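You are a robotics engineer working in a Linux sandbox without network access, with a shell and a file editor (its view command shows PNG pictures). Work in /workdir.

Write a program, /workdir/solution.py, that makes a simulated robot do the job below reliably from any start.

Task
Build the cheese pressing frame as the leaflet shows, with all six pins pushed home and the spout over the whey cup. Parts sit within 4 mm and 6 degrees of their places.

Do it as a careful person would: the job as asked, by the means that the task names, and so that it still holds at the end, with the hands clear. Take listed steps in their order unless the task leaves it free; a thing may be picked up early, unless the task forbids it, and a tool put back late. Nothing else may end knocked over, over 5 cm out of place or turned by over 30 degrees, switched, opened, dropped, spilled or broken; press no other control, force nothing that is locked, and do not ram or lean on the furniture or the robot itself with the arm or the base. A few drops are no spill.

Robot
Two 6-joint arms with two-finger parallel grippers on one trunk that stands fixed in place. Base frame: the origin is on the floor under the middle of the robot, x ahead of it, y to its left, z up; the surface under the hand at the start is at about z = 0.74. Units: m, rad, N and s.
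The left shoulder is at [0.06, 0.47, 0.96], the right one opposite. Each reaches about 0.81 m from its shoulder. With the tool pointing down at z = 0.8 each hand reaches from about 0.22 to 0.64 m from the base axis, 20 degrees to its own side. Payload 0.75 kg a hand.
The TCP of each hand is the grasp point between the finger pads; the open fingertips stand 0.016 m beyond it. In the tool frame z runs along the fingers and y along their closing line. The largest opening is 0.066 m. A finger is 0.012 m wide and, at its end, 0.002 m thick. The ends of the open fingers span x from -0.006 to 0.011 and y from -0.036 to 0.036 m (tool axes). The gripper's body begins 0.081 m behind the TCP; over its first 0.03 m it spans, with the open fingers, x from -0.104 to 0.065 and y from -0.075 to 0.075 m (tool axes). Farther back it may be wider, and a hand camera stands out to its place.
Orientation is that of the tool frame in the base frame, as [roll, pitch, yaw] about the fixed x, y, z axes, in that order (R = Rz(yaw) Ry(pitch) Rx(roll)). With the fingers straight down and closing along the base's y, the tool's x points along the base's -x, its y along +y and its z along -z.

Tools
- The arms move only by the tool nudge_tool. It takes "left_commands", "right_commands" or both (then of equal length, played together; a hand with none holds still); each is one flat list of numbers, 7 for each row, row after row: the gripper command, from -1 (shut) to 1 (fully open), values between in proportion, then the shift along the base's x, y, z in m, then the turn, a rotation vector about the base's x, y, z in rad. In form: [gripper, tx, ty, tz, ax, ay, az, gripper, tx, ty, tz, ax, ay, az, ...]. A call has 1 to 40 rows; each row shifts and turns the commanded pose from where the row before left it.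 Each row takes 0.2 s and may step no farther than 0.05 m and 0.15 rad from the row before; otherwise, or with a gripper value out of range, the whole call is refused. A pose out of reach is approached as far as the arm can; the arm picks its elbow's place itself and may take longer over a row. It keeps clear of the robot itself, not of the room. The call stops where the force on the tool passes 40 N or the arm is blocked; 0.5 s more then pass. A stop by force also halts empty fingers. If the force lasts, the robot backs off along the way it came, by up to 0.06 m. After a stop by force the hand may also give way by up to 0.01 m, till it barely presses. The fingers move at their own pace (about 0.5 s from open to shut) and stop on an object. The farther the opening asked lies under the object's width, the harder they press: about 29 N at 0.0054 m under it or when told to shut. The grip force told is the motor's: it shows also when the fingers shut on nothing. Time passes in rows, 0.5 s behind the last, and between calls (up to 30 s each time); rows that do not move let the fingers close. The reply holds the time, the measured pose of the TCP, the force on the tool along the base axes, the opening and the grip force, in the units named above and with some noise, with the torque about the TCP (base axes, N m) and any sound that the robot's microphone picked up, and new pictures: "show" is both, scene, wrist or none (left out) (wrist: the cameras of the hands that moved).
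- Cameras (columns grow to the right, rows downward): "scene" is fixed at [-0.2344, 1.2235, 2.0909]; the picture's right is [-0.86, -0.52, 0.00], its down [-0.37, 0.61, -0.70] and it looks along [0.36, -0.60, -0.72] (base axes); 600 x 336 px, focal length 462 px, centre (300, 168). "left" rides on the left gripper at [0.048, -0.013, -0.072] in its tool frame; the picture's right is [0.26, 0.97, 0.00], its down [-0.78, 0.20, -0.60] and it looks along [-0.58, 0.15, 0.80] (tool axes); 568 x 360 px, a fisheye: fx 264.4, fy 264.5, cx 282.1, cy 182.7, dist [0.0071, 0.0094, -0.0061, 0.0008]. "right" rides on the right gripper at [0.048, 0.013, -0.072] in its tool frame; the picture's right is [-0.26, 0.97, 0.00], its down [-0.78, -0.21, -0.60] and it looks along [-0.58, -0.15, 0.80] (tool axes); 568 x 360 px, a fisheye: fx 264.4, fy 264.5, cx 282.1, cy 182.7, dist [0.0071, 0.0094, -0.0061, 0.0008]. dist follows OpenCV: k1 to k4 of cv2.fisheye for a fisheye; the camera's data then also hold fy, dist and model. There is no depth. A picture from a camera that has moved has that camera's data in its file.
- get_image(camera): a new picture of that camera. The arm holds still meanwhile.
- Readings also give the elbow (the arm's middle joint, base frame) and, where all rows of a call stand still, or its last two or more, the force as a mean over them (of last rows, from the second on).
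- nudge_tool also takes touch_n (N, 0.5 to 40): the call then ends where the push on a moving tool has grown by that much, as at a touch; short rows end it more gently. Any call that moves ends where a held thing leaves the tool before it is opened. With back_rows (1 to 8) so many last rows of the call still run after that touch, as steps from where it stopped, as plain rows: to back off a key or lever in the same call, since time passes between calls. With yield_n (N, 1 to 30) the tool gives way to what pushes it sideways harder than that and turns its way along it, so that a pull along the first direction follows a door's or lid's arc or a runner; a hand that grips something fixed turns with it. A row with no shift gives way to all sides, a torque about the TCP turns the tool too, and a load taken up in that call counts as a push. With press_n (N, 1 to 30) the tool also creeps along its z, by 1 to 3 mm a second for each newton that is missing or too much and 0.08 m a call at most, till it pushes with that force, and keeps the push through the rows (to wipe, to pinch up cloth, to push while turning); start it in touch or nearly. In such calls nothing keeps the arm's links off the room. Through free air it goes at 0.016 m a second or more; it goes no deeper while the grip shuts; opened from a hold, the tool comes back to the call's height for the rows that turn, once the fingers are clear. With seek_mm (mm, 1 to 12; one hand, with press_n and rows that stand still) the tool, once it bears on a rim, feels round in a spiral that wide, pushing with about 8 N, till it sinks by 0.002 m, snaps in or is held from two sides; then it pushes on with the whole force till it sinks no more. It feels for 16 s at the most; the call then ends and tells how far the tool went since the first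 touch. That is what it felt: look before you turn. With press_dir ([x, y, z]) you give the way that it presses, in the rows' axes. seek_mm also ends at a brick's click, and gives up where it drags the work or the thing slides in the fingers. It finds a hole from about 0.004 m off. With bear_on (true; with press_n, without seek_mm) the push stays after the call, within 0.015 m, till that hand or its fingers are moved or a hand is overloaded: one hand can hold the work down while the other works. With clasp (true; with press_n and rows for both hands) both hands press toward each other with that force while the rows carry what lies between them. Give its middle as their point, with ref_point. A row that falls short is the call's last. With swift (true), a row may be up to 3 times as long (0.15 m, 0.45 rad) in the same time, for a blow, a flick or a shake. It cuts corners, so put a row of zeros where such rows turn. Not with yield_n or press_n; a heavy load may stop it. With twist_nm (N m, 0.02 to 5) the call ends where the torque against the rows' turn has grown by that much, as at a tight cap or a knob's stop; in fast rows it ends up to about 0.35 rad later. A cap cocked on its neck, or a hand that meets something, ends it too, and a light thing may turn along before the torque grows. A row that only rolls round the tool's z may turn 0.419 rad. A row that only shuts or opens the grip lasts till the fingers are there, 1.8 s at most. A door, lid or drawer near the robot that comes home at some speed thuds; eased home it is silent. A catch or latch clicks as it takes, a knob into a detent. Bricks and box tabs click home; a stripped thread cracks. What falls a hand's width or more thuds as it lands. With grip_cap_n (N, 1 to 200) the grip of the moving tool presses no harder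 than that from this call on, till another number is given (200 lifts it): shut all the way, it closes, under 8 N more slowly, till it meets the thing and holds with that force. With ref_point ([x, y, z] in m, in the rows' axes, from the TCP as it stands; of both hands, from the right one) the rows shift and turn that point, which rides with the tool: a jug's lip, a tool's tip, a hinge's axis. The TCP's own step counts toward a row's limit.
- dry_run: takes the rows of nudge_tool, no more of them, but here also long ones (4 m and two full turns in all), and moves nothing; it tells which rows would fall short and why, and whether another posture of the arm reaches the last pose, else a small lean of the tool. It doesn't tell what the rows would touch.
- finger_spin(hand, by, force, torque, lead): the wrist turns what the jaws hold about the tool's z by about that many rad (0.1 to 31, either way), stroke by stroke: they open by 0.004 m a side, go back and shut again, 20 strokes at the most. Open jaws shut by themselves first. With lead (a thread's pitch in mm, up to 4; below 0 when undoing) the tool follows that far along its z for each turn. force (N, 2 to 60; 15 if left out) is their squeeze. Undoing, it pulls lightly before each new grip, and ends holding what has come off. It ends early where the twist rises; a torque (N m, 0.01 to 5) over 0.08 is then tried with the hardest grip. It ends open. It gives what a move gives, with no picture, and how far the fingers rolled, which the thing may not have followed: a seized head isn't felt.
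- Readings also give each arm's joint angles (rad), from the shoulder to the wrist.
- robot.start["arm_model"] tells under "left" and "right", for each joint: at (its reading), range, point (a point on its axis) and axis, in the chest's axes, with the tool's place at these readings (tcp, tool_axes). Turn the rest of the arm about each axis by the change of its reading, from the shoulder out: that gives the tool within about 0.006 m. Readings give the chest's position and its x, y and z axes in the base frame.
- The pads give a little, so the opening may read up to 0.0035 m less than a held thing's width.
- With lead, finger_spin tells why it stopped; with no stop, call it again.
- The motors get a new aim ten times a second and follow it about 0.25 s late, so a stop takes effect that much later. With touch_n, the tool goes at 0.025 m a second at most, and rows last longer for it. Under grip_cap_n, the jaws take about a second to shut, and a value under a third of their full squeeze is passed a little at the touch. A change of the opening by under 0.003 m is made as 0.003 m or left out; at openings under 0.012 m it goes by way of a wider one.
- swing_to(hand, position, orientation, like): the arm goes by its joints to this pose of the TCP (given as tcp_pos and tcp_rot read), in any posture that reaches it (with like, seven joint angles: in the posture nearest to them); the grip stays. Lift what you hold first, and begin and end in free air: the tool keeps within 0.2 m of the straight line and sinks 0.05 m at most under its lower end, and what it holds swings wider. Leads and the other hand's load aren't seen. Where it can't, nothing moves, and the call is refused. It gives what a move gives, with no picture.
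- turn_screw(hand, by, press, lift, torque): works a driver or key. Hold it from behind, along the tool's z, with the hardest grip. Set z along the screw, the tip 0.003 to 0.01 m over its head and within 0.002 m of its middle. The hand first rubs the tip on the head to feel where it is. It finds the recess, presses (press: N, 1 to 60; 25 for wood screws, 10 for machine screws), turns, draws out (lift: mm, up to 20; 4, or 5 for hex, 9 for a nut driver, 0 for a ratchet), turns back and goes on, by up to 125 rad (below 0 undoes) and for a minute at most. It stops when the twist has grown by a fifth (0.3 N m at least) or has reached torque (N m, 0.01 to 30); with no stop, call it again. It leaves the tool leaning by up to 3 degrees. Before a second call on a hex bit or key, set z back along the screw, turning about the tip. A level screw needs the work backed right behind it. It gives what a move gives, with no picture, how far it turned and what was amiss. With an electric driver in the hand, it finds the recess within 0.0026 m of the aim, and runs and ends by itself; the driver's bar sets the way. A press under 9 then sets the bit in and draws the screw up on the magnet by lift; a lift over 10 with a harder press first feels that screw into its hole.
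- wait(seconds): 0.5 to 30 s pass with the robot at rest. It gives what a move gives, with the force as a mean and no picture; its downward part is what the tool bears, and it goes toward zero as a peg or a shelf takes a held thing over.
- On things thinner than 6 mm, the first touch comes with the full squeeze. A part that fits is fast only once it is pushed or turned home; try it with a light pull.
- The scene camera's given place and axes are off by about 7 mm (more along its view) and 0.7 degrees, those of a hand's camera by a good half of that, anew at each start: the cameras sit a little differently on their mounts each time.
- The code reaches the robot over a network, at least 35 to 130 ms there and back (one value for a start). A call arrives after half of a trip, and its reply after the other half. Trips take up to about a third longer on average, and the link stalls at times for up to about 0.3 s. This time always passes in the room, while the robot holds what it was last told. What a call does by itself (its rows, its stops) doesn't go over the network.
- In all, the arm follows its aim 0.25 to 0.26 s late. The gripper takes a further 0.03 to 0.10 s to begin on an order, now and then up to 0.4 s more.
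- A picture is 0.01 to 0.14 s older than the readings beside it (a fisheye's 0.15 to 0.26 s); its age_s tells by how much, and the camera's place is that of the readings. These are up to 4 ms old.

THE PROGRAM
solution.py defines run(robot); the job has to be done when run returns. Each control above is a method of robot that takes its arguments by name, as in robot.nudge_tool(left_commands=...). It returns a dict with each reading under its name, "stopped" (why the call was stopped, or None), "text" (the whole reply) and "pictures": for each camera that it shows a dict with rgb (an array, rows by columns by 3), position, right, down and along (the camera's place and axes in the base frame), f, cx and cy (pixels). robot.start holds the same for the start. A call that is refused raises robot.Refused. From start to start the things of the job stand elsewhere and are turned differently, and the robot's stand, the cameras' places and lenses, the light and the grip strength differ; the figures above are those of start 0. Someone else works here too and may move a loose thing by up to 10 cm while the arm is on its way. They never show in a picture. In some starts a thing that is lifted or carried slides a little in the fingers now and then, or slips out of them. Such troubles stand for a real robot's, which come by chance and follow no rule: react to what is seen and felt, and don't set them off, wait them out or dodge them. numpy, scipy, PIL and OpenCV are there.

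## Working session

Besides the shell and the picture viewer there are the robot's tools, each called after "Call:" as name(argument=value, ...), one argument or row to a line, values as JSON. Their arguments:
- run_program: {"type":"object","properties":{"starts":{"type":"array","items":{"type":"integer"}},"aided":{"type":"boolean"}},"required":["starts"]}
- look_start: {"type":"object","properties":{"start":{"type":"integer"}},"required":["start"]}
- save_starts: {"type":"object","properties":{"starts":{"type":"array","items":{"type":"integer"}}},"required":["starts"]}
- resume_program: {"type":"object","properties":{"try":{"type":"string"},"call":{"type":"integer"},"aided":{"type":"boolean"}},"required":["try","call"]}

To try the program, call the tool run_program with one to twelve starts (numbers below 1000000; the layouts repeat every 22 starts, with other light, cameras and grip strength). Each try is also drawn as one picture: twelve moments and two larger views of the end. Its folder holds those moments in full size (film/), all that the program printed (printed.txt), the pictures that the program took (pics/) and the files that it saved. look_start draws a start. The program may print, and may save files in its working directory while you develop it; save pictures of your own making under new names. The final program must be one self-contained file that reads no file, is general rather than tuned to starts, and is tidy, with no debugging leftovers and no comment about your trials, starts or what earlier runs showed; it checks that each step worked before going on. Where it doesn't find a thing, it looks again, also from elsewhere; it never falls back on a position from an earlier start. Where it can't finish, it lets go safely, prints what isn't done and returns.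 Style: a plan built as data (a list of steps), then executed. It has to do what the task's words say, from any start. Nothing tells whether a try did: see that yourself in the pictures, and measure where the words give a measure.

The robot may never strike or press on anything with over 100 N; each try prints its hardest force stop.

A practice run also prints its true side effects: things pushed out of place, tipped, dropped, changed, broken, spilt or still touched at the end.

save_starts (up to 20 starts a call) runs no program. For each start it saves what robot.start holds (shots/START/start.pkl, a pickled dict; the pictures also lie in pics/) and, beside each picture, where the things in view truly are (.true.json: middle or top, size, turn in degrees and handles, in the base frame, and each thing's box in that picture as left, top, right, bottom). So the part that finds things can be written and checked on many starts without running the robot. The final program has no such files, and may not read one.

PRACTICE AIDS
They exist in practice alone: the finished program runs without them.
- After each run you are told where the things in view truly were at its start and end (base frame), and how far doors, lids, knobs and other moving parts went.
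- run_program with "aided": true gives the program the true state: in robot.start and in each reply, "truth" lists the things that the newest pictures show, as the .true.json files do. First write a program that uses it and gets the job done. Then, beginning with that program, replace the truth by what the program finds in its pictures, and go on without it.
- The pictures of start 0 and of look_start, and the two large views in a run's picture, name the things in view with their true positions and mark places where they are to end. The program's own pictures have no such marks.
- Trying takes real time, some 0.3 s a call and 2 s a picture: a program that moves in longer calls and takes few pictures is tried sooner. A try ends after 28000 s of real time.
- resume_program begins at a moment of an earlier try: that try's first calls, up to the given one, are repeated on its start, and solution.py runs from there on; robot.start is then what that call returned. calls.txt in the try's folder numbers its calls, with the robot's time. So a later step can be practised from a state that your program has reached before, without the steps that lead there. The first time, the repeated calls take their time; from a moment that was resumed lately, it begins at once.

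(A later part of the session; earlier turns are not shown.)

Call:
run_program(
  starts=[22,24,25,26,27,28,29,30,31,32],
  aided=true,
)

```text
start 22: the program ran to its end; ended at 13 s after 18 calls; force stops 0; side effects: none; picture: runs/010_start22/film.png
truly, at the start (base frame, m): tall post middle [0.635, 0.468, 0.753], turned 73.0 degrees; short post middle [0.543, 0.527, 0.753], turned 86.0 degrees; spouted dish middle [0.581, -0.124, 0.754], turned -11.0 degrees; baby cheese mould middle [0.631, -0.345, 0.77], turned -77.0 degrees; blue follower middle [0.457, -0.01, 0.755], turned -85.0 degrees; guide bar middle [0.437, 0.454, 0.749], turned -80.0 degrees; forked plunger middle [0.335, 0.548, 0.75], turned -122.0 degrees; press lever middle [0.61, 0.177, 0.751], turned -105.0 degrees; weight peg middle [0.397, -0.353, 0.78], turned 82.0 degrees; knobbed pin middle [0.287, 0.0, 0.755], turned -89.0 degrees; knobbed pin middle [0.329, 0.238, 0.748], turned 38.0 degrees; knobbed pin middle [0.399, -0.244, 0.748], turned -2.0 degrees; knobbed pin middle [0.447, -0.211, 0.748], turned -70.0 degrees; knobbed pin middle [0.429, -0.284, 0.748], turned -7.0 degrees; knobbed pin middle [0.481, -0.338, 0.748], turned 39.0 degrees; large iron weight middle [0.443, -0.126, 0.748], turned 128.0 degrees
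truly, at the end (base frame, m): tall post middle [0.635, 0.468, 0.753], turned 73.0 degrees; short post middle [0.543, 0.527, 0.753], turned 86.0 degrees; spouted dish middle [0.581, -0.124, 0.754], turned -11.0 degrees; baby cheese mould middle [0.631, -0.345, 0.77], turned -77.0 degrees; blue follower middle [0.457, -0.01, 0.755], turned -85.0 degrees; guide bar middle [0.437, 0.454, 0.749], turned -80.0 degrees; forked plunger middle [0.335, 0.548, 0.75], turned -122.0 degrees; press lever middle [0.61, 0.177, 0.751], turned -105.0 degrees; weight peg middle [0.397, -0.353, 0.78], turned 82.0 degrees; knobbed pin middle [0.287, 0.0, 0.755], turned -89.0 degrees; knobbed pin middle [0.329, 0.238, 0.748], turned 38.0 degrees; knobbed pin middle [0.399, -0.244, 0.748], turned -2.0 degrees; knobbed pin middle [0.447, -0.211, 0.748], turned -70.0 degrees; knobbed pin middle [0.429, -0.284, 0.748], turned -7.0 degrees; knobbed pin middle [0.481, -0.338, 0.748], turned 39.0 degrees; large iron weight middle [0.443, -0.126, 0.748], turned 128.0 degrees

start 24: the program ran to its end; ended at 14 s after 18 calls; force stops 0; side effects: none; picture: runs/010_start24/film.png
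truly, at the start (base frame, m): tall post middle [0.606, 0.474, 0.753], turned 91.0 degrees; short post middle [0.56, 0.532, 0.753], turned 90.0 degrees; spouted dish middle [0.573, -0.068, 0.754], turned -10.0 degrees; baby cheese mould middle [0.611, -0.221, 0.77], turned -92.0 degrees; blue follower middle [0.387, -0.328, 0.755], turned -49.0 degrees; guide bar middle [0.495, 0.478, 0.749], turned -84.0 degrees; forked plunger middle [0.392, 0.46, 0.75], turned -96.0 degrees; press lever middle [0.589, 0.212, 0.751], turned -95.0 degrees; weight peg middle [0.464, -0.003, 0.78], turned 136.0 degrees; knobbed pin middle [0.286, 0.0, 0.752], turned -127.0 degrees; knobbed pin middle [0.246, -0.117, 0.748], turned -42.0 degrees; knobbed pin middle [0.419, 0.075, 0.761], turned -125.0 degrees; knobbed pin middle [0.487, -0.253, 0.748], turned -45.0 degrees; knobbed pin middle [0.501, -0.18, 0.753], turned 65.0 degrees; knobbed pin middle [0.454, -0.09, 0.761], turned 10.0 degrees; large iron weight middle [0.438, -0.07, 0.748], turned -84.0 degrees
truly, at the end (base frame, m): tall post middle [0.606, 0.474, 0.753], turned 91.0 degrees; short post middle [0.56, 0.532, 0.753], turned 90.0 degrees; spouted dish middle [0.573, -0.068, 0.754], turned -10.0 degrees; baby cheese mould middle [0.611, -0.221, 0.77], turned -92.0 degrees; blue follower middle [0.387, -0.328, 0.755], turned -49.0 degrees; guide bar middle [0.495, 0.478, 0.749], turned -84.0 degrees; forked plunger middle [0.392, 0.46, 0.75], turned -96.0 degrees; press lever middle [0.589, 0.212, 0.751], turned -95.0 degrees; weight peg middle [0.464, -0.003, 0.78], turned 136.0 degrees; knobbed pin middle [0.286, 0.0, 0.752], turned -127.0 degrees; knobbed pin middle [0.246, -0.117, 0.748], turned -42.0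 degrees; knobbed pin middle [0.419, 0.075, 0.761], turned -125.0 degrees; knobbed pin middle [0.487, -0.253, 0.748], turned -45.0 degrees; knobbed pin middle [0.501, -0.18, 0.753], turned 65.0 degrees; knobbed pin middle [0.454, -0.09, 0.761], turned 10.0 degrees; large iron weight middle [0.438, -0.07, 0.748], turned -84.0 degrees

start 25: the program ran to its end; ended at 14 s after 18 calls; force stops 0; side effects: none; picture: runs/010_start25/film.png
truly, at the start (base frame, m): tall post middle [0.697, 0.375, 0.753], turned 92.0 degrees; short post middle [0.607, 0.325, 0.753], turned 127.0 degrees; spouted dish middle [0.608, -0.133, 0.754], turned -6.0 degrees; baby cheese mould middle [0.676, -0.318, 0.77], turned -26.0 degrees; blue follower middle [0.452, -0.061, 0.755], turned -95.0 degrees; guide bar middle [0.468, 0.353, 0.749], turned -98.0 degrees; forked plunger middle [0.387, 0.437, 0.75], turned -72.0 degrees; press lever middle [0.612, 0.094, 0.751], turned 69.0 degrees; weight peg middle [0.412, -0.397, 0.78], turned -149.0 degrees; knobbed pin middle [0.325, -0.098, 0.756], turned -128.0 degrees; knobbed pin middle [0.368, -0.009, 0.748], turned -111.0 degrees; knobbed pin middle [0.352, -0.238, 0.756], turned -83.0 degrees; knobbed pin middle [0.369, 0.068, 0.751], turned -122.0 degrees; knobbed pin middle [0.287, -0.237, 0.748], turned -173.0 degrees; knobbed pin middle [0.524, -0.306, 0.748], turned -90.0 degrees; large iron weight middle [0.462, -0.18, 0.748], turned -89.0 degrees
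truly, at the end (base frame, m): tall post middle [0.697, 0.375, 0.753], turned 92.0 degrees; short post middle [0.607, 0.325, 0.753], turned 127.0 degrees; spouted dish middle [0.608, -0.133, 0.754], turned -6.0 degrees; baby cheese mould middle [0.676, -0.318, 0.77], turned -26.0 degrees; blue follower middle [0.452, -0.061, 0.755], turned -95.0 degrees; guide bar middle [0.468, 0.353, 0.749], turned -98.0 degrees; forked plunger middle [0.387, 0.437, 0.75], turned -72.0 degrees; press lever middle [0.612, 0.094, 0.751], turned 69.0 degrees; weight peg middle [0.412, -0.397, 0.78], turned -149.0 degrees; knobbed pin middle [0.325, -0.098, 0.756], turned -128.0 degrees; knobbed pin middle [0.368, -0.009, 0.748], turned -111.0 degrees; knobbed pin middle [0.352, -0.238, 0.756], turned -83.0 degrees; knobbed pin middle [0.369, 0.068, 0.751], turned -122.0 degrees; knobbed pin middle [0.287, -0.237, 0.748], turned -173.0 degrees; knobbed pin middle [0.524, -0.306, 0.748], turned -90.0 degrees; large iron weight middle [0.462, -0.18, 0.748], turned -89.0 degrees

start 26: the program ran to its end; ended at 13 s after 18 calls; force stops 0; side effects: none; picture: runs/010_start26/film.png
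truly, at the start (base frame, m): tall post middle [0.622, 0.377, 0.753], turned 78.0 degrees; short post middle [0.496, 0.315, 0.753], turned 69.0 degrees; spouted dish middle [0.578, -0.209, 0.754], turned 6.0 degrees; baby cheese mould middle [0.594, -0.483, 0.77], turned 137.0 degrees; blue follower middle [0.457, -0.167, 0.755], turned -84.0 degrees; guide bar middle [0.416, 0.354, 0.749], turned -90.0 degrees; forked plunger middle [0.305, 0.364, 0.75], turned -121.0 degrees; press lever middle [0.601, 0.063, 0.751], turned 127.0 degrees; weight peg middle [0.678, -0.355, 0.78], turned 128.0 degrees; knobbed pin middle [0.368, 0.089, 0.748], turned 147.0 degrees; knobbed pin middle [0.312, 0.061, 0.748], turned -19.0 degrees; knobbed pin middle [0.49, -0.331, 0.748], turned -107.0 degrees; knobbed pin middle [0.377, -0.038, 0.748], turned -71.0 degrees; knobbed pin middle [0.29, -0.156, 0.748], turned -173.0 degrees; knobbed pin middle [0.407, -0.498, 0.748], turned -65.0 degrees; large iron weight middle [0.467, -0.26, 0.748], turned -98.0 degrees
truly, at the end (base frame, m): tall post middle [0.622, 0.377, 0.753], turned 78.0 degrees; short post middle [0.496, 0.315, 0.753], turned 69.0 degrees; spouted dish middle [0.578, -0.209, 0.754], turned 6.0 degrees; baby cheese mould middle [0.594, -0.483, 0.77], turned 137.0 degrees; blue follower middle [0.457, -0.167, 0.755], turned -84.0 degrees; guide bar middle [0.416, 0.354, 0.749], turned -90.0 degrees; forked plunger middle [0.305, 0.364, 0.75], turned -121.0 degrees; press lever middle [0.601, 0.063, 0.751], turned 127.0 degrees; weight peg middle [0.678, -0.355, 0.78], turned 128.0 degrees; knobbed pin middle [0.368, 0.089, 0.748], turned 147.0 degrees; knobbed pin middle [0.312, 0.061, 0.748], turned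 -19.0 degrees; knobbed pin middle [0.49, -0.331, 0.748], turned -107.0 degrees; knobbed pin middle [0.377, -0.038, 0.748], turned -71.0 degrees; knobbed pin middle [0.29, -0.156, 0.748], turned -173.0 degrees; knobbed pin middle [0.407, -0.498, 0.748], turned -65.0 degrees; large iron weight middle [0.467, -0.26, 0.748], turned -98.0 degrees

start 27: the program ran to its end; ended at 14 s after 18 calls; force stops 0; side effects: none; picture: runs/010_start27/film.png
truly, at the start (base frame, m): tall post middle [0.629, 0.537, 0.753], turned 102.0 degrees; short post middle [0.546, 0.56, 0.753], turned 106.0 degrees; spouted dish middle [0.552, -0.023, 0.754], turned -25.0 degrees; baby cheese mould middle [0.62, -0.249, 0.77], turned 156.0 degrees; blue follower middle [0.423, 0.012, 0.755], turned -84.0 degrees; guide bar middle [0.424, 0.436, 0.749], turned -84.0 degrees; forked plunger middle [0.372, 0.623, 0.75], turned -91.0 degrees; press lever middle [0.511, 0.214, 0.751], turned -86.0 degrees; weight peg middle [0.238, -0.195, 0.78], turned -122.0 degrees; knobbed pin middle [0.265, 0.123, 0.748], turned 52.0 degrees; knobbed pin middle [0.409, -0.264, 0.748], turned -124.0 degrees; knobbed pin middle [0.316, -0.311, 0.748], turned -45.0 degrees; knobbed pin middle [0.357, 0.108, 0.748], turned -176.0 degrees; knobbed pin middle [0.502, -0.263, 0.748], turned -162.0 degrees; knobbed pin middle [0.384, -0.087, 0.748], turned -130.0 degrees; large iron weight middle [0.424, -0.072, 0.748], turned -85.0 degrees
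truly, at the end (base frame, m): tall post middle [0.629, 0.537, 0.753], turned 102.0 degrees; short post middle [0.546, 0.56, 0.753], turned 106.0 degrees; spouted dish middle [0.552, -0.023, 0.754], turned -25.0 degrees; baby cheese mould middle [0.62, -0.249, 0.77], turned 156.0 degrees; blue follower middle [0.423, 0.012, 0.755], turned -84.0 degrees; guide bar middle [0.424, 0.436, 0.749], turned -84.0 degrees; forked plunger middle [0.372, 0.623, 0.75], turned -91.0 degrees; press lever middle [0.511, 0.214, 0.751], turned -86.0 degrees; weight peg middle [0.238, -0.195, 0.78], turned -122.0 degrees; knobbed pin middle [0.265, 0.123, 0.748], turned 52.0 degrees; knobbed pin middle [0.409, -0.264, 0.748], turned -124.0 degrees; knobbed pin middle [0.316, -0.311, 0.748], turned -45.0 degrees; knobbed pin middle [0.357, 0.108, 0.748], turned -176.0 degrees; knobbed pin middle [0.502, -0.263, 0.748], turned -162.0 degrees; large iron weight middle [0.424, -0.072, 0.748], turned -85.0 degrees; middling iron weight middle [0.477, -0.179, 0.748], turned 150.0 degrees

start 28: the program ran to its end; ended at 14 s after 18 calls; force stops 0; side effects: none; picture: runs/010_start28/film.png
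truly, at the start (base frame, m): tall post middle [0.612, 0.458, 0.753], turned 96.0 degrees; short post middle [0.56, 0.432, 0.753], turned 90.0 degrees; spouted dish middle [0.585, -0.136, 0.754], turned 178.0 degrees; baby cheese mould middle [0.753, -0.251, 0.77], turned -74.0 degrees; blue follower middle [0.313, 0.054, 0.755], turned -151.0 degrees; guide bar middle [0.474, 0.366, 0.749], turned -108.0 degrees; forked plunger middle [0.364, 0.5, 0.75], turned -92.0 degrees; press lever middle [0.629, 0.113, 0.751], turned 92.0 degrees; weight peg middle [0.467, -0.164, 0.78], turned -22.0 degrees; knobbed pin middle [0.556, 0.164, 0.748], turned -178.0 degrees; knobbed pin middle [0.269, -0.262, 0.75], turned -105.0 degrees; knobbed pin middle [0.399, 0.154, 0.757], turned -69.0 degrees; knobbed pin middle [0.444, -0.297, 0.748], turned -161.0 degrees; knobbed pin middle [0.609, -0.318, 0.76], turned -88.0 degrees; knobbed pin middle [0.514, -0.386, 0.748], turned 90.0 degrees; large iron weight middle [0.396, -0.425, 0.748], turned -131.0 degrees
truly, at the end (base frame, m): tall post middle [0.612, 0.458, 0.753], turned 96.0 degrees; short post middle [0.56, 0.432, 0.753], turned 90.0 degrees; spouted dish middle [0.585, -0.136, 0.754], turned 178.0 degrees; baby cheese mould middle [0.753, -0.251, 0.77], turned -74.0 degrees; blue follower middle [0.313, 0.054, 0.755], turned -151.0 degrees; guide bar middle [0.474, 0.366, 0.749], turned -108.0 degrees; forked plunger middle [0.364, 0.5, 0.75], turned -92.0 degrees; press lever middle [0.629, 0.113, 0.751], turned 92.0 degrees; weight peg middle [0.467, -0.164, 0.78], turned -22.0 degrees; knobbed pin middle [0.556, 0.164, 0.748], turned -178.0 degrees; knobbed pin middle [0.269, -0.262, 0.75], turned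 -105.0 degrees; knobbed pin middle [0.399, 0.154, 0.757], turned -69.0 degrees; knobbed pin middle [0.444, -0.297, 0.748], turned -161.0 degrees; knobbed pin middle [0.609, -0.318, 0.76], turned -88.0 degrees; knobbed pin middle [0.514, -0.386, 0.748], turned 90.0 degrees; large iron weight middle [0.396, -0.425, 0.748], turned -131.0 degrees

start 29: the program ran to its end; ended at 13 s after 18 calls; force stops 0; side effects: none; picture: runs/010_start29/film.png
truly, at the start (base frame, m): tall post middle [0.615, 0.464, 0.753], turned 76.0 degrees; short post middle [0.433, 0.48, 0.753], turned 113.0 degrees; spouted dish middle [0.523, -0.062, 0.754], turned -7.0 degrees; baby cheese mould middle [0.684, -0.201, 0.77], turned 51.0 degrees; blue follower middle [0.403, -0.007, 0.755], turned -99.0 degrees; guide bar middle [0.241, 0.379, 0.749], turned -91.0 degrees; forked plunger middle [0.337, 0.401, 0.75], turned -73.0 degrees; press lever middle [0.522, 0.196, 0.751], turned -87.0 degrees; weight peg middle [0.482, -0.217, 0.78], turned -106.0 degrees; knobbed pin middle [0.272, 0.192, 0.748], turned 3.0 degrees; knobbed pin middle [0.394, -0.182, 0.748], turned -98.0 degrees; knobbed pin middle [0.278, -0.342, 0.748], turned -127.0 degrees; knobbed pin middle [0.502, -0.294, 0.748], turned -12.0 degrees; knobbed pin middle [0.315, 0.078, 0.748], turned 105.0 degrees; knobbed pin middle [0.436, -0.407, 0.748], turned -119.0 degrees; large iron weight middle [0.394, -0.133, 0.748], turned -72.0 degrees
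truly, at the end (base frame, m): tall post middle [0.615, 0.464, 0.753], turned 76.0 degrees; short post middle [0.433, 0.48, 0.753], turned 113.0 degrees; spouted dish middle [0.523, -0.062, 0.754], turned -7.0 degrees; baby cheese mould middle [0.684, -0.201, 0.77], turned 51.0 degrees; guide bar middle [0.241, 0.379, 0.749], turned -91.0 degrees; forked plunger middle [0.337, 0.401, 0.75], turned -73.0 degrees; press lever middle [0.522, 0.196, 0.751], turned -87.0 degrees; weight peg middle [0.482, -0.217, 0.78], turned -106.0 degrees; knobbed pin middle [0.272, 0.192, 0.748], turned 3.0 degrees; knobbed pin middle [0.394, -0.182, 0.748], turned -98.0 degrees; knobbed pin middle [0.278, -0.342, 0.748], turned -127.0 degrees; knobbed pin middle [0.502, -0.294, 0.748], turned -12.0 degrees; knobbed pin middle [0.315, 0.078, 0.748], turned 105.0 degrees; knobbed pin middle [0.436, -0.407, 0.748], turned -119.0 degrees; large iron weight middle [0.394, -0.133, 0.748], turned -72.0 degrees; middling iron weight middle [0.452, -0.367, 0.748], turned -10.0 degrees

start 30: the program ran to its end; ended at 13 s after 18 calls; force stops 0; side effects: none; picture: runs/010_start30/film.png
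truly, at the start (base frame, m): tall post middle [0.603, 0.406, 0.753], turned 79.0 degrees; short post middle [0.439, 0.493, 0.753], turned 69.0 degrees; spouted dish middle [0.55, -0.128, 0.754], turned -78.0 degrees; baby cheese mould middle [0.295, -0.431, 0.77], turned -57.0 degrees; blue follower middle [0.401, -0.076, 0.755], turned -99.0 degrees; guide bar middle [0.331, 0.33, 0.749], turned -88.0 degrees; forked plunger middle [0.24, 0.393, 0.75], turned -100.0 degrees; press lever middle [0.53, 0.089, 0.751], turned 81.0 degrees; weight peg middle [0.274, -0.282, 0.788], turned 99.0 degrees; knobbed pin middle [0.264, 0.129, 0.748], turned 132.0 degrees; knobbed pin middle [0.345, -0.004, 0.757], turned -91.0 degrees; knobbed pin middle [0.34, 0.101, 0.756], turned -162.0 degrees; knobbed pin middle [0.24, -0.158, 0.748], turned 13.0 degrees; knobbed pin middle [0.373, -0.18, 0.748], turned -20.0 degrees; knobbed pin middle [0.411, -0.369, 0.748], turned -1.0 degrees; large iron weight middle [0.414, -0.177, 0.748], turned -89.0 degrees
truly, at the end (base frame, m): tall post middle [0.603, 0.406, 0.753], turned 79.0 degrees; short post middle [0.439, 0.493, 0.753], turned 69.0 degrees; spouted dish middle [0.55, -0.128, 0.754], turned -78.0 degrees; baby cheese mould middle [0.295, -0.431, 0.77], turned -57.0 degrees; blue follower middle [0.401, -0.076, 0.755], turned -99.0 degrees; guide bar middle [0.331, 0.33, 0.749], turned -88.0 degrees; forked plunger middle [0.24, 0.393, 0.75], turned -100.0 degrees; press lever middle [0.53, 0.089, 0.751], turned 81.0 degrees; weight peg middle [0.274, -0.282, 0.788], turned 99.0 degrees; knobbed pin middle [0.264, 0.129, 0.748], turned 132.0 degrees; knobbed pin middle [0.345, -0.004, 0.757], turned -91.0 degrees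; knobbed pin middle [0.34, 0.101, 0.756], turned -162.0 degrees; knobbed pin middle [0.24, -0.158, 0.748], turned 13.0 degrees; knobbed pin middle [0.373, -0.18, 0.748], turned -20.0 degrees; knobbed pin middle [0.411, -0.369, 0.748], turned -1.0 degrees; large iron weight middle [0.414, -0.177, 0.748], turned -89.0 degrees

start 31: the program ran to its end; ended at 13 s after 18 calls; force stops 0; side effects: none; picture: runs/010_start31/film.png
truly, at the start (base frame, m): tall post middle [0.609, 0.481, 0.753], turned 91.0 degrees; short post middle [0.505, 0.424, 0.753], turned 55.0 degrees; spouted dish middle [0.554, 0.1, 0.754], turned 152.0 degrees; baby cheese mould middle [0.636, -0.192, 0.77], turned 103.0 degrees; blue follower middle [0.411, 0.044, 0.755], turned 24.0 degrees; guide bar middle [0.405, 0.633, 0.749], turned 101.0 degrees; forked plunger middle [0.308, 0.62, 0.75], turned -109.0 degrees; press lever middle [0.264, 0.252, 0.751], turned -82.0 degrees; weight peg middle [0.385, -0.31, 0.78], turned 160.0 degrees; knobbed pin middle [0.522, 0.232, 0.748], turned -29.0 degrees; knobbed pin middle [0.379, -0.239, 0.748], turned 148.0 degrees; knobbed pin middle [0.21, 0.012, 0.748], turned -135.0 degrees; knobbed pin middle [0.399, -0.122, 0.748], turned 122.0 degrees; knobbed pin middle [0.301, -0.104, 0.756], turned -22.0 degrees; knobbed pin middle [0.463, -0.15, 0.748], turned 3.0 degrees; large iron weight middle [0.302, -0.327, 0.748], turned -53.0 degrees
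truly, at the end (base frame, m): tall post middle [0.609, 0.481, 0.753], turned 91.0 degrees; short post middle [0.505, 0.424, 0.753], turned 55.0 degrees; spouted dish middle [0.554, 0.1, 0.754], turned 152.0 degrees; baby cheese mould middle [0.636, -0.192, 0.77], turned 103.0 degrees; blue follower middle [0.411, 0.044, 0.755], turned 24.0 degrees; guide bar middle [0.405, 0.633, 0.749], turned 101.0 degrees; forked plunger middle [0.308, 0.62, 0.75], turned -109.0 degrees; press lever middle [0.264, 0.252, 0.751], turned -82.0 degrees; weight peg middle [0.385, -0.31, 0.78], turned 160.0 degrees; knobbed pin middle [0.522, 0.232, 0.748], turned -29.0 degrees; knobbed pin middle [0.379, -0.239, 0.748], turned 148.0 degrees; knobbed pin middle [0.21, 0.012, 0.748], turned -135.0 degrees; knobbed pin middle [0.301, -0.104, 0.756], turned -22.0 degrees; knobbed pin middle [0.463, -0.15, 0.748], turned 3.0 degrees; large iron weight middle [0.302, -0.327, 0.748], turned -53.0 degrees; middling iron weight middle [0.51, -0.276, 0.748], turned -17.0 degrees

start 32: the program ran to its end; ended at 14 s after 18 calls; force stops 0; side effects: none; picture: runs/010_start32/film.png
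truly, at the start (base frame, m): tall post middle [0.655, 0.341, 0.753], turned 75.0 degrees; short post middle [0.57, 0.356, 0.753], turned 88.0 degrees; spouted dish middle [0.525, -0.183, 0.754], turned 0.0 degrees; baby cheese mould middle [0.329, -0.447, 0.77], turned 96.0 degrees; blue follower middle [0.25, 0.135, 0.755], turned -31.0 degrees; guide bar middle [0.421, 0.316, 0.749], turned -93.0 degrees; forked plunger middle [0.35, 0.479, 0.75], turned -87.0 degrees; press lever middle [0.55, 0.094, 0.751], turned -85.0 degrees; weight peg middle [0.512, -0.304, 0.78], turned -11.0 degrees; knobbed pin middle [0.277, 0.047, 0.748], turned -54.0 degrees; knobbed pin middle [0.397, -0.166, 0.748], turned -175.0 degrees; knobbed pin middle [0.401, -0.29, 0.748], turned -35.0 degrees; knobbed pin middle [0.573, -0.311, 0.748], turned 152.0 degrees; knobbed pin middle [0.495, -0.44, 0.748], turned -57.0 degrees; knobbed pin middle [0.414, -0.231, 0.748], turned 94.0 degrees; large iron weight middle [0.591, -0.439, 0.748], turned 62.0 degrees
truly, at the end (base frame, m): tall post middle [0.655, 0.341, 0.753], turned 75.0 degrees; short post middle [0.57, 0.356, 0.753], turned 88.0 degrees; spouted dish middle [0.525, -0.183, 0.754], turned 0.0 degrees; baby cheese mould middle [0.329, -0.447, 0.77], turned 96.0 degrees; blue follower middle [0.25, 0.135, 0.755], turned -31.0 degrees; guide bar middle [0.421, 0.316, 0.749], turned -93.0 degrees; forked plunger middle [0.35, 0.479, 0.75], turned -87.0 degrees; press lever middle [0.55, 0.094, 0.751], turned -85.0 degrees; weight peg middle [0.512, -0.304, 0.78], turned -11.0 degrees; knobbed pin middle [0.277, 0.047, 0.748], turned -54.0 degrees; knobbed pin middle [0.397, -0.166, 0.748], turned -175.0 degrees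; knobbed pin middle [0.401, -0.29, 0.748], turned -35.0 degrees; knobbed pin middle [0.573, -0.311, 0.748], turned 152.0 degrees; knobbed pin middle [0.495, -0.44, 0.748], turned -57.0 degrees; knobbed pin middle [0.414, -0.231, 0.748], turned 94.0 degrees; large iron weight middle [0.591, -0.439, 0.748], turned 62.0 degrees
```

Call:
run_program(
  starts=[33,34,35,36,37,38,39,40,41],
  aided=true,
)

```text
start 33: the program ran to its end; ended at 13 s after 18 calls; force stops 0; side effects: none; picture: runs/011_start33/film.png
truly, at the start (base frame, m): tall post middle [0.583, 0.375, 0.753], turned 78.0 degrees; short post middle [0.522, 0.37, 0.753], turned 90.0 degrees; spouted dish middle [0.561, -0.198, 0.754], turned 6.0 degrees; baby cheese mould middle [0.681, -0.279, 0.77], turned 107.0 degrees; blue follower middle [0.376, -0.14, 0.755], turned -164.0 degrees; guide bar middle [0.451, 0.373, 0.749], turned -88.0 degrees; forked plunger middle [0.315, 0.296, 0.75], turned -127.0 degrees; press lever middle [0.557, 0.125, 0.751], turned -67.0 degrees; weight peg middle [0.447, -0.447, 0.78], turned -175.0 degrees; knobbed pin middle [0.424, 0.178, 0.748], turned -96.0 degrees; knobbed pin middle [0.274, 0.023, 0.748], turned -134.0 degrees; knobbed pin middle [0.343, -0.018, 0.748], turned -149.0 degrees; knobbed pin middle [0.26, -0.405, 0.75], turned 32.0 degrees; knobbed pin middle [0.267, -0.343, 0.756], turned -104.0 degrees; knobbed pin middle [0.389, -0.362, 0.748], turned -123.0 degrees; large iron weight middle [0.497, -0.327, 0.748], turned -112.0 degrees
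truly, at the end (base frame, m): tall post middle [0.583, 0.375, 0.753], turned 78.0 degrees; short post middle [0.522, 0.37, 0.753], turned 90.0 degrees; spouted dish middle [0.561, -0.198, 0.754], turned 6.0 degrees; baby cheese mould middle [0.681, -0.279, 0.77], turned 107.0 degrees; blue follower middle [0.376, -0.14, 0.755], turned -164.0 degrees; guide bar middle [0.451, 0.373, 0.749], turned -88.0 degrees; forked plunger middle [0.315, 0.296, 0.75], turned -127.0 degrees; press lever middle [0.557, 0.125, 0.751], turned -67.0 degrees; weight peg middle [0.447, -0.447, 0.78], turned -175.0 degrees; knobbed pin middle [0.424, 0.178, 0.748], turned -96.0 degrees; knobbed pin middle [0.274, 0.023, 0.748], turned -134.0 degrees; knobbed pin middle [0.343, -0.018, 0.748], turned -149.0 degrees; knobbed pin middle [0.26, -0.405, 0.75], turned 32.0 degrees; knobbed pin middle [0.267, -0.343, 0.756], turned -104.0 degrees; knobbed pin middle [0.389, -0.362, 0.748], turned -123.0 degrees; large iron weight middle [0.497, -0.327, 0.748], turned -112.0 degrees

start 34: the program ran to its end; ended at 14 s after 18 calls; force stops 0; side effects: none; picture: runs/011_start34/film.png
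truly, at the start (base frame, m): tall post middle [0.593, 0.485, 0.753], turned 76.0 degrees; short post middle [0.52, 0.485, 0.753], turned 94.0 degrees; spouted dish middle [0.534, -0.078, 0.754], turned -4.0 degrees; baby cheese mould middle [0.519, -0.235, 0.77], turned 138.0 degrees; blue follower middle [0.395, -0.049, 0.755], turned -124.0 degrees; guide bar middle [0.449, 0.511, 0.749], turned 97.0 degrees; forked plunger middle [0.336, 0.57, 0.75], turned -128.0 degrees; press lever middle [0.527, 0.235, 0.751], turned -89.0 degrees; weight peg middle [0.389, -0.357, 0.78], turned 93.0 degrees; knobbed pin middle [0.352, 0.01, 0.748], turned 50.0 degrees; knobbed pin middle [0.26, 0.011, 0.761], turned -178.0 degrees; knobbed pin middle [0.342, -0.305, 0.748], turned 75.0 degrees; knobbed pin middle [0.256, -0.338, 0.748], turned -88.0 degrees; knobbed pin middle [0.326, -0.159, 0.748], turned -116.0 degrees; knobbed pin middle [0.241, 0.091, 0.748], turned -158.0 degrees; large iron weight middle [0.406, -0.149, 0.748], turned -68.0 degrees
truly, at the end (base frame, m): tall post middle [0.593, 0.485, 0.753], turned 76.0 degrees; short post middle [0.52, 0.485, 0.753], turned 94.0 degrees; spouted dish middle [0.534, -0.078, 0.754], turned -4.0 degrees; baby cheese mould middle [0.519, -0.235, 0.77], turned 138.0 degrees; blue follower middle [0.395, -0.049, 0.755], turned -124.0 degrees; guide bar middle [0.449, 0.511, 0.749], turned 97.0 degrees; forked plunger middle [0.336, 0.57, 0.75], turned -128.0 degrees; press lever middle [0.527, 0.235, 0.751], turned -89.0 degrees; weight peg middle [0.389, -0.357, 0.78], turned 93.0 degrees; knobbed pin middle [0.26, 0.011, 0.761], turned -178.0 degrees; knobbed pin middle [0.342, -0.305, 0.748], turned 75.0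 degrees; knobbed pin middle [0.256, -0.338, 0.748], turned -88.0 degrees; knobbed pin middle [0.326, -0.159, 0.748], turned -116.0 degrees; knobbed pin middle [0.241, 0.091, 0.748], turned -158.0 degrees; large iron weight middle [0.406, -0.149, 0.748], turned -68.0 degrees; middling iron weight middle [0.656, -0.178, 0.748], turned 154.0 degrees

start 35: the program ran to its end; ended at 13 s after 18 calls; force stops 0; side effects: none; picture: runs/011_start35/film.png
truly, at the start (base frame, m): tall post middle [0.602, 0.302, 0.753], turned 87.0 degrees; short post middle [0.529, 0.287, 0.753], turned 72.0 degrees; spouted dish middle [0.543, -0.315, 0.754], turned 88.0 degrees; baby cheese mould middle [0.588, -0.477, 0.77], turned 3.0 degrees; blue follower middle [0.261, -0.126, 0.755], turned -110.0 degrees; guide bar middle [0.389, 0.315, 0.749], turned 115.0 degrees; forked plunger middle [0.28, 0.316, 0.75], turned -88.0 degrees; press lever middle [0.553, 0.055, 0.751], turned -67.0 degrees; weight peg middle [0.37, -0.312, 0.78], turned 164.0 degrees; knobbed pin middle [0.604, -0.155, 0.748], turned -121.0 degrees; knobbed pin middle [0.382, -0.257, 0.748], turned -60.0 degrees; knobbed pin middle [0.327, 0.026, 0.748], turned 131.0 degrees; knobbed pin middle [0.419, -0.383, 0.748], turned -127.0 degrees; knobbed pin middle [0.375, -0.599, 0.748], turned 70.0 degrees; knobbed pin middle [0.4, -0.468, 0.748], turned -59.0 degrees; large iron weight middle [0.314, -0.576, 0.748], turned -84.0 degrees
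truly, at the end (base frame, m): tall post middle [0.602, 0.302, 0.753], turned 87.0 degrees; short post middle [0.529, 0.287, 0.753], turned 72.0 degrees; spouted dish middle [0.543, -0.315, 0.754], turned 88.0 degrees; baby cheese mould middle [0.588, -0.477, 0.77], turned 3.0 degrees; blue follower middle [0.261, -0.126, 0.755], turned -110.0 degrees; guide bar middle [0.389, 0.315, 0.749], turned 115.0 degrees; forked plunger middle [0.28, 0.316, 0.75], turned -88.0 degrees; press lever middle [0.553, 0.055, 0.751], turned -67.0 degrees; weight peg middle [0.37, -0.312, 0.78], turned 164.0 degrees; knobbed pin middle [0.604, -0.155, 0.748], turned -121.0 degrees; knobbed pin middle [0.382, -0.257, 0.748], turned -60.0 degrees; knobbed pin middle [0.327, 0.026, 0.748], turned 131.0 degrees; knobbed pin middle [0.419, -0.383, 0.748], turned -127.0 degrees; knobbed pin middle [0.375, -0.599, 0.748], turned 70.0 degrees; knobbed pin middle [0.4, -0.468, 0.748], turned -59.0 degrees; large iron weight middle [0.314, -0.576, 0.748], turned -84.0 degrees

start 36: the program ran to its end; ended at 14 s after 18 calls; force stops 0; side effects: none; picture: runs/011_start36/film.png
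truly, at the start (base frame, m): tall post middle [0.647, 0.479, 0.753], turned 97.0 degrees; short post middle [0.54, 0.476, 0.753], turned 111.0 degrees; spouted dish middle [0.514, -0.047, 0.754], turned 6.0 degrees; baby cheese mould middle [0.53, -0.276, 0.77], turned -94.0 degrees; blue follower middle [0.361, -0.017, 0.755], turned 95.0 degrees; guide bar middle [0.447, 0.411, 0.749], turned -85.0 degrees; forked plunger middle [0.308, 0.416, 0.75], turned -58.0 degrees; press lever middle [0.528, 0.206, 0.751], turned 92.0 degrees; weight peg middle [0.45, -0.292, 0.78], turned -61.0 degrees; knobbed pin middle [0.237, 0.134, 0.748], turned 16.0 degrees; knobbed pin middle [0.37, -0.207, 0.748], turned 143.0 degrees; knobbed pin middle [0.264, -0.314, 0.748], turned 104.0 degrees; knobbed pin middle [0.63, -0.167, 0.748], turned -150.0 degrees; knobbed pin middle [0.296, -0.099, 0.75], turned 68.0 degrees; knobbed pin middle [0.384, -0.293, 0.748], turned 119.0 degrees; large iron weight middle [0.627, -0.254, 0.748], turned -45.0 degrees
truly, at the end (base frame, m): tall post middle [0.647, 0.479, 0.753], turned 97.0 degrees; short post middle [0.54, 0.476, 0.753], turned 111.0 degrees; spouted dish middle [0.514, -0.047, 0.754], turned 6.0 degrees; baby cheese mould middle [0.53, -0.276, 0.77], turned -94.0 degrees; blue follower middle [0.361, -0.017, 0.755], turned 95.0 degrees; guide bar middle [0.447, 0.411, 0.749], turned -85.0 degrees; forked plunger middle [0.308, 0.416, 0.75], turned -58.0 degrees; press lever middle [0.528, 0.206, 0.751], turned 92.0 degrees; weight peg middle [0.45, -0.292, 0.78], turned -61.0 degrees; knobbed pin middle [0.237, 0.134, 0.748], turned 16.0 degrees; knobbed pin middle [0.37, -0.207, 0.748], turned 143.0 degrees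; knobbed pin middle [0.264, -0.314, 0.748], turned 104.0 degrees; knobbed pin middle [0.63, -0.167, 0.748], turned -150.0 degrees; knobbed pin middle [0.296, -0.099, 0.75], turned 68.0 degrees; knobbed pin middle [0.384, -0.293, 0.748], turned 119.0 degrees; large iron weight middle [0.627, -0.254, 0.748], turned -45.0 degrees

start 37: the program ran to its end; ended at 14 s after 18 calls; force stops 0; side effects: none; picture: runs/011_start37/film.png
truly, at the start (base frame, m): tall post middle [0.637, 0.494, 0.753], turned 96.0 degrees; short post middle [0.56, 0.509, 0.753], turned 87.0 degrees; spouted dish middle [0.607, -0.059, 0.754], turned -151.0 degrees; baby cheese mould middle [0.655, -0.204, 0.77], turned 176.0 degrees; blue follower middle [0.417, -0.006, 0.755], turned -91.0 degrees; guide bar middle [0.507, 0.421, 0.749], turned -90.0 degrees; forked plunger middle [0.415, 0.526, 0.75], turned -99.0 degrees; press lever middle [0.606, 0.244, 0.751], turned 100.0 degrees; weight peg middle [0.561, -0.344, 0.78], turned -51.0 degrees; knobbed pin middle [0.398, 0.083, 0.748], turned -14.0 degrees; knobbed pin middle [0.318, 0.05, 0.756], turned 4.0 degrees; knobbed pin middle [0.321, 0.15, 0.748], turned -135.0 degrees; knobbed pin middle [0.289, -0.274, 0.748], turned -64.0 degrees; knobbed pin middle [0.491, -0.124, 0.748], turned 7.0 degrees; knobbed pin middle [0.421, -0.196, 0.748], turned -150.0 degrees; large iron weight middle [0.457, -0.128, 0.748], turned -89.0 degrees
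truly, at the end (base frame, m): tall post middle [0.637, 0.494, 0.753], turned 96.0 degrees; short post middle [0.56, 0.509, 0.753], turned 87.0 degrees; spouted dish middle [0.607, -0.059, 0.754], turned -151.0 degrees; baby cheese mould middle [0.655, -0.204, 0.77], turned 176.0 degrees; blue follower middle [0.417, -0.006, 0.755], turned -91.0 degrees; guide bar middle [0.507, 0.421, 0.749], turned -90.0 degrees; forked plunger middle [0.415, 0.526, 0.75], turned -99.0 degrees; press lever middle [0.606, 0.244, 0.751], turned 100.0 degrees; weight peg middle [0.561, -0.344, 0.78], turned -51.0 degrees; knobbed pin middle [0.289, -0.274, 0.748], turned -64.0 degrees; knobbed pin middle [0.491, -0.124, 0.748], turned 7.0 degrees; knobbed pin middle [0.421, -0.196, 0.748], turned -150.0 degrees; large iron weight middle [0.457, -0.128, 0.748], turned -89.0 degrees; middling iron weight middle [0.327, -0.316, 0.748], turned -38.0 degrees; small iron weight middle [0.569, -0.272, 0.748], turned -68.0 degrees; whey cup middle [0.438, 0.381, 0.756], turned 165.0 degrees

start 38: the program ran to its end; ended at 13 s after 18 calls; force stops 0; side effects: none; picture: runs/011_start38/film.png
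truly, at the start (base frame, m): tall post middle [0.621, 0.54, 0.753], turned 80.0 degrees; short post middle [0.506, 0.423, 0.753], turned 66.0 degrees; spouted dish middle [0.575, -0.033, 0.754], turned 0.0 degrees; baby cheese mould middle [0.677, -0.286, 0.77], turned 79.0 degrees; blue follower middle [0.294, 0.148, 0.755], turned 179.0 degrees; guide bar middle [0.663, 0.286, 0.749], turned 92.0 degrees; forked plunger middle [0.29, 0.566, 0.75], turned -109.0 degrees; press lever middle [0.594, 0.201, 0.751], turned -85.0 degrees; weight peg middle [0.462, -0.214, 0.78], turned -88.0 degrees; knobbed pin middle [0.294, 0.232, 0.748], turned 21.0 degrees; knobbed pin middle [0.313, 0.3, 0.748], turned -120.0 degrees; knobbed pin middle [0.464, -0.032, 0.748], turned -157.0 degrees; knobbed pin middle [0.338, -0.285, 0.748], turned 124.0 degrees; knobbed pin middle [0.473, -0.276, 0.748], turned 71.0 degrees; knobbed pin middle [0.606, -0.212, 0.748], turned -75.0 degrees; large iron weight middle [0.683, -0.105, 0.748], turned 3.0 degrees
truly, at the end (base frame, m): tall post middle [0.621, 0.54, 0.753], turned 80.0 degrees; short post middle [0.506, 0.423, 0.753], turned 66.0 degrees; spouted dish middle [0.575, -0.033, 0.754], turned 0.0 degrees; baby cheese mould middle [0.677, -0.286, 0.77], turned 79.0 degrees; blue follower middle [0.294, 0.148, 0.755], turned 179.0 degrees; guide bar middle [0.663, 0.286, 0.749], turned 92.0 degrees; forked plunger middle [0.29, 0.566, 0.75], turned -109.0 degrees; press lever middle [0.594, 0.201, 0.751], turned -85.0 degrees; weight peg middle [0.462, -0.214, 0.78], turned -88.0 degrees; knobbed pin middle [0.294, 0.232, 0.748], turned 21.0 degrees; knobbed pin middle [0.313, 0.3, 0.748], turned -120.0 degrees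; knobbed pin middle [0.464, -0.032, 0.748], turned -157.0 degrees; knobbed pin middle [0.338, -0.285, 0.748], turned 124.0 degrees; knobbed pin middle [0.473, -0.276, 0.748], turned 71.0 degrees; knobbed pin middle [0.606, -0.212, 0.748], turned -75.0 degrees; large iron weight middle [0.683, -0.105, 0.748], turned 3.0 degrees

start 39: the program ran to its end; ended at 14 s after 18 calls; force stops 0; side effects: none; picture: runs/011_start39/film.png
truly, at the start (base frame, m): tall post middle [0.545, 0.342, 0.753], turned 73.0 degrees; short post middle [0.456, 0.376, 0.753], turned 84.0 degrees; spouted dish middle [0.463, -0.198, 0.754], turned 3.0 degrees; baby cheese mould middle [0.454, -0.37, 0.77], turned -165.0 degrees; blue follower middle [0.342, -0.134, 0.755], turned -93.0 degrees; guide bar middle [0.367, 0.364, 0.749], turned -94.0 degrees; forked plunger middle [0.281, 0.439, 0.75], turned -72.0 degrees; press lever middle [0.525, 0.076, 0.751], turned -88.0 degrees; weight peg middle [0.296, -0.432, 0.78], turned 109.0 degrees; knobbed pin middle [0.414, 0.184, 0.758], turned 161.0 degrees; knobbed pin middle [0.247, 0.046, 0.752], turned -103.0 degrees; knobbed pin middle [0.322, -0.215, 0.748], turned -63.0 degrees; knobbed pin middle [0.563, -0.37, 0.755], turned 5.0 degrees; knobbed pin middle [0.322, -0.277, 0.748], turned 86.0 degrees; knobbed pin middle [0.224, -0.405, 0.748], turned 90.0 degrees; large iron weight middle [0.365, -0.23, 0.748], turned -90.0 degrees
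truly, at the end (base frame, m): tall post middle [0.545, 0.342, 0.753], turned 73.0 degrees; short post middle [0.456, 0.376, 0.753], turned 84.0 degrees; spouted dish middle [0.463, -0.198, 0.754], turned 3.0 degrees; baby cheese mould middle [0.454, -0.37, 0.77], turned -165.0 degrees; blue follower middle [0.342, -0.134, 0.755], turned -93.0 degrees; guide bar middle [0.367, 0.364, 0.749], turned -94.0 degrees; forked plunger middle [0.281, 0.439, 0.75], turned -72.0 degrees; press lever middle [0.525, 0.076, 0.751], turned -88.0 degrees; weight peg middle [0.296, -0.432, 0.78], turned 109.0 degrees; knobbed pin middle [0.414, 0.184, 0.758], turned 161.0 degrees; knobbed pin middle [0.247, 0.046, 0.752], turned -103.0 degrees; knobbed pin middle [0.322, -0.215, 0.748], turned -63.0 degrees; knobbed pin middle [0.563, -0.37, 0.755], turned 5.0 degrees; knobbed pin middle [0.322, -0.277, 0.748], turned 86.0 degrees; knobbed pin middle [0.224, -0.405, 0.748], turned 90.0 degrees; large iron weight middle [0.365, -0.23, 0.748], turned -90.0 degrees

start 40: the program ran to its end; ended at 14 s after 18 calls; force stops 0; side effects: none; picture: runs/011_start40/film.png
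truly, at the start (base frame, m): tall post middle [0.627, 0.472, 0.753], turned 59.0 degrees; short post middle [0.527, 0.485, 0.753], turned 87.0 degrees; spouted dish middle [0.553, -0.091, 0.754], turned -4.0 degrees; baby cheese mould middle [0.548, -0.341, 0.77], turned 110.0 degrees; blue follower middle [0.423, -0.026, 0.755], turned -102.0 degrees; guide bar middle [0.411, 0.463, 0.749], turned -89.0 degrees; forked plunger middle [0.334, 0.485, 0.75], turned -79.0 degrees; press lever middle [0.568, 0.161, 0.751], turned -75.0 degrees; weight peg middle [0.253, -0.075, 0.788], turned -95.0 degrees; knobbed pin middle [0.372, -0.184, 0.748], turned -32.0 degrees; knobbed pin middle [0.355, -0.051, 0.748], turned 179.0 degrees; knobbed pin middle [0.314, 0.155, 0.753], turned 68.0 degrees; knobbed pin middle [0.422, -0.278, 0.748], turned -125.0 degrees; knobbed pin middle [0.28, 0.077, 0.748], turned -91.0 degrees; knobbed pin middle [0.607, -0.189, 0.748], turned -84.0 degrees; large iron weight middle [0.375, -0.313, 0.748], turned -94.0 degrees
truly, at the end (base frame, m): tall post middle [0.627, 0.472, 0.753], turned 59.0 degrees; short post middle [0.527, 0.485, 0.753], turned 87.0 degrees; spouted dish middle [0.553, -0.091, 0.754], turned -4.0 degrees; baby cheese mould middle [0.548, -0.341, 0.77], turned 110.0 degrees; blue follower middle [0.423, -0.026, 0.755], turned -102.0 degrees; guide bar middle [0.411, 0.463, 0.749], turned -89.0 degrees; forked plunger middle [0.334, 0.485, 0.75], turned -79.0 degrees; press lever middle [0.568, 0.161, 0.751], turned -75.0 degrees; weight peg middle [0.253, -0.075, 0.788], turned -95.0 degrees; knobbed pin middle [0.372, -0.184, 0.748], turned -32.0 degrees; knobbed pin middle [0.355, -0.051, 0.748],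 turned 179.0 degrees; knobbed pin middle [0.314, 0.155, 0.753], turned 68.0 degrees; knobbed pin middle [0.422, -0.278, 0.748], turned -125.0 degrees; knobbed pin middle [0.28, 0.077, 0.748], turned -91.0 degrees; knobbed pin middle [0.607, -0.189, 0.748], turned -84.0 degrees; large iron weight middle [0.375, -0.313, 0.748], turned -94.0 degrees

start 41: the program ran to its end; ended at 13 s after 18 calls; force stops 0; side effects: none; picture: runs/011_start41/film.png
truly, at the start (base frame, m): tall post middle [0.608, 0.518, 0.753], turned 61.0 degrees; short post middle [0.51, 0.483, 0.753], turned 90.0 degrees; spouted dish middle [0.577, -0.003, 0.754], turned 14.0 degrees; baby cheese mould middle [0.545, -0.238, 0.77], turned -89.0 degrees; blue follower middle [0.433, -0.029, 0.755], turned 73.0 degrees; guide bar middle [0.435, 0.601, 0.749], turned 75.0 degrees; forked plunger middle [0.328, 0.531, 0.75], turned -106.0 degrees; press lever middle [0.582, 0.234, 0.751], turned 99.0 degrees; weight peg middle [0.256, -0.316, 0.78], turned 154.0 degrees; knobbed pin middle [0.426, -0.246, 0.748], turned 8.0 degrees; knobbed pin middle [0.296, 0.059, 0.748], turned 104.0 degrees; knobbed pin middle [0.289, 0.173, 0.748], turned -27.0 degrees; knobbed pin middle [0.361, -0.314, 0.748], turned 13.0 degrees; knobbed pin middle [0.22, -0.22, 0.748], turned 48.0 degrees; knobbed pin middle [0.38, -0.139, 0.748], turned 52.0 degrees; large iron weight middle [0.416, -0.121, 0.748], turned -85.0 degrees
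truly, at the end (base frame, m): tall post middle [0.608, 0.518, 0.753], turned 61.0 degrees; short post middle [0.51, 0.483, 0.753], turned 90.0 degrees; spouted dish middle [0.577, -0.003, 0.754], turned 14.0 degrees; baby cheese mould middle [0.545, -0.238, 0.77], turned -89.0 degrees; blue follower middle [0.433, -0.029, 0.755], turned 73.0 degrees; guide bar middle [0.435, 0.601, 0.749], turned 75.0 degrees; forked plunger middle [0.328, 0.531, 0.75], turned -106.0 degrees; press lever middle [0.582, 0.234, 0.751], turned 99.0 degrees; weight peg middle [0.256, -0.316, 0.78], turned 154.0 degrees; knobbed pin middle [0.426, -0.246, 0.748], turned 8.0 degrees; knobbed pin middle [0.296, 0.059, 0.748], turned 104.0 degrees; knobbed pin middle [0.289, 0.173, 0.748], turned -27.0 degrees; knobbed pin middle [0.361, -0.314, 0.748], turned 13.0 degrees; knobbed pin middle [0.22, -0.22, 0.748], turned 48.0 degrees; knobbed pin middle [0.38, -0.139, 0.748], turned 52.0 degrees; large iron weight middle [0.416, -0.121, 0.748], turned -85.0 degrees
```

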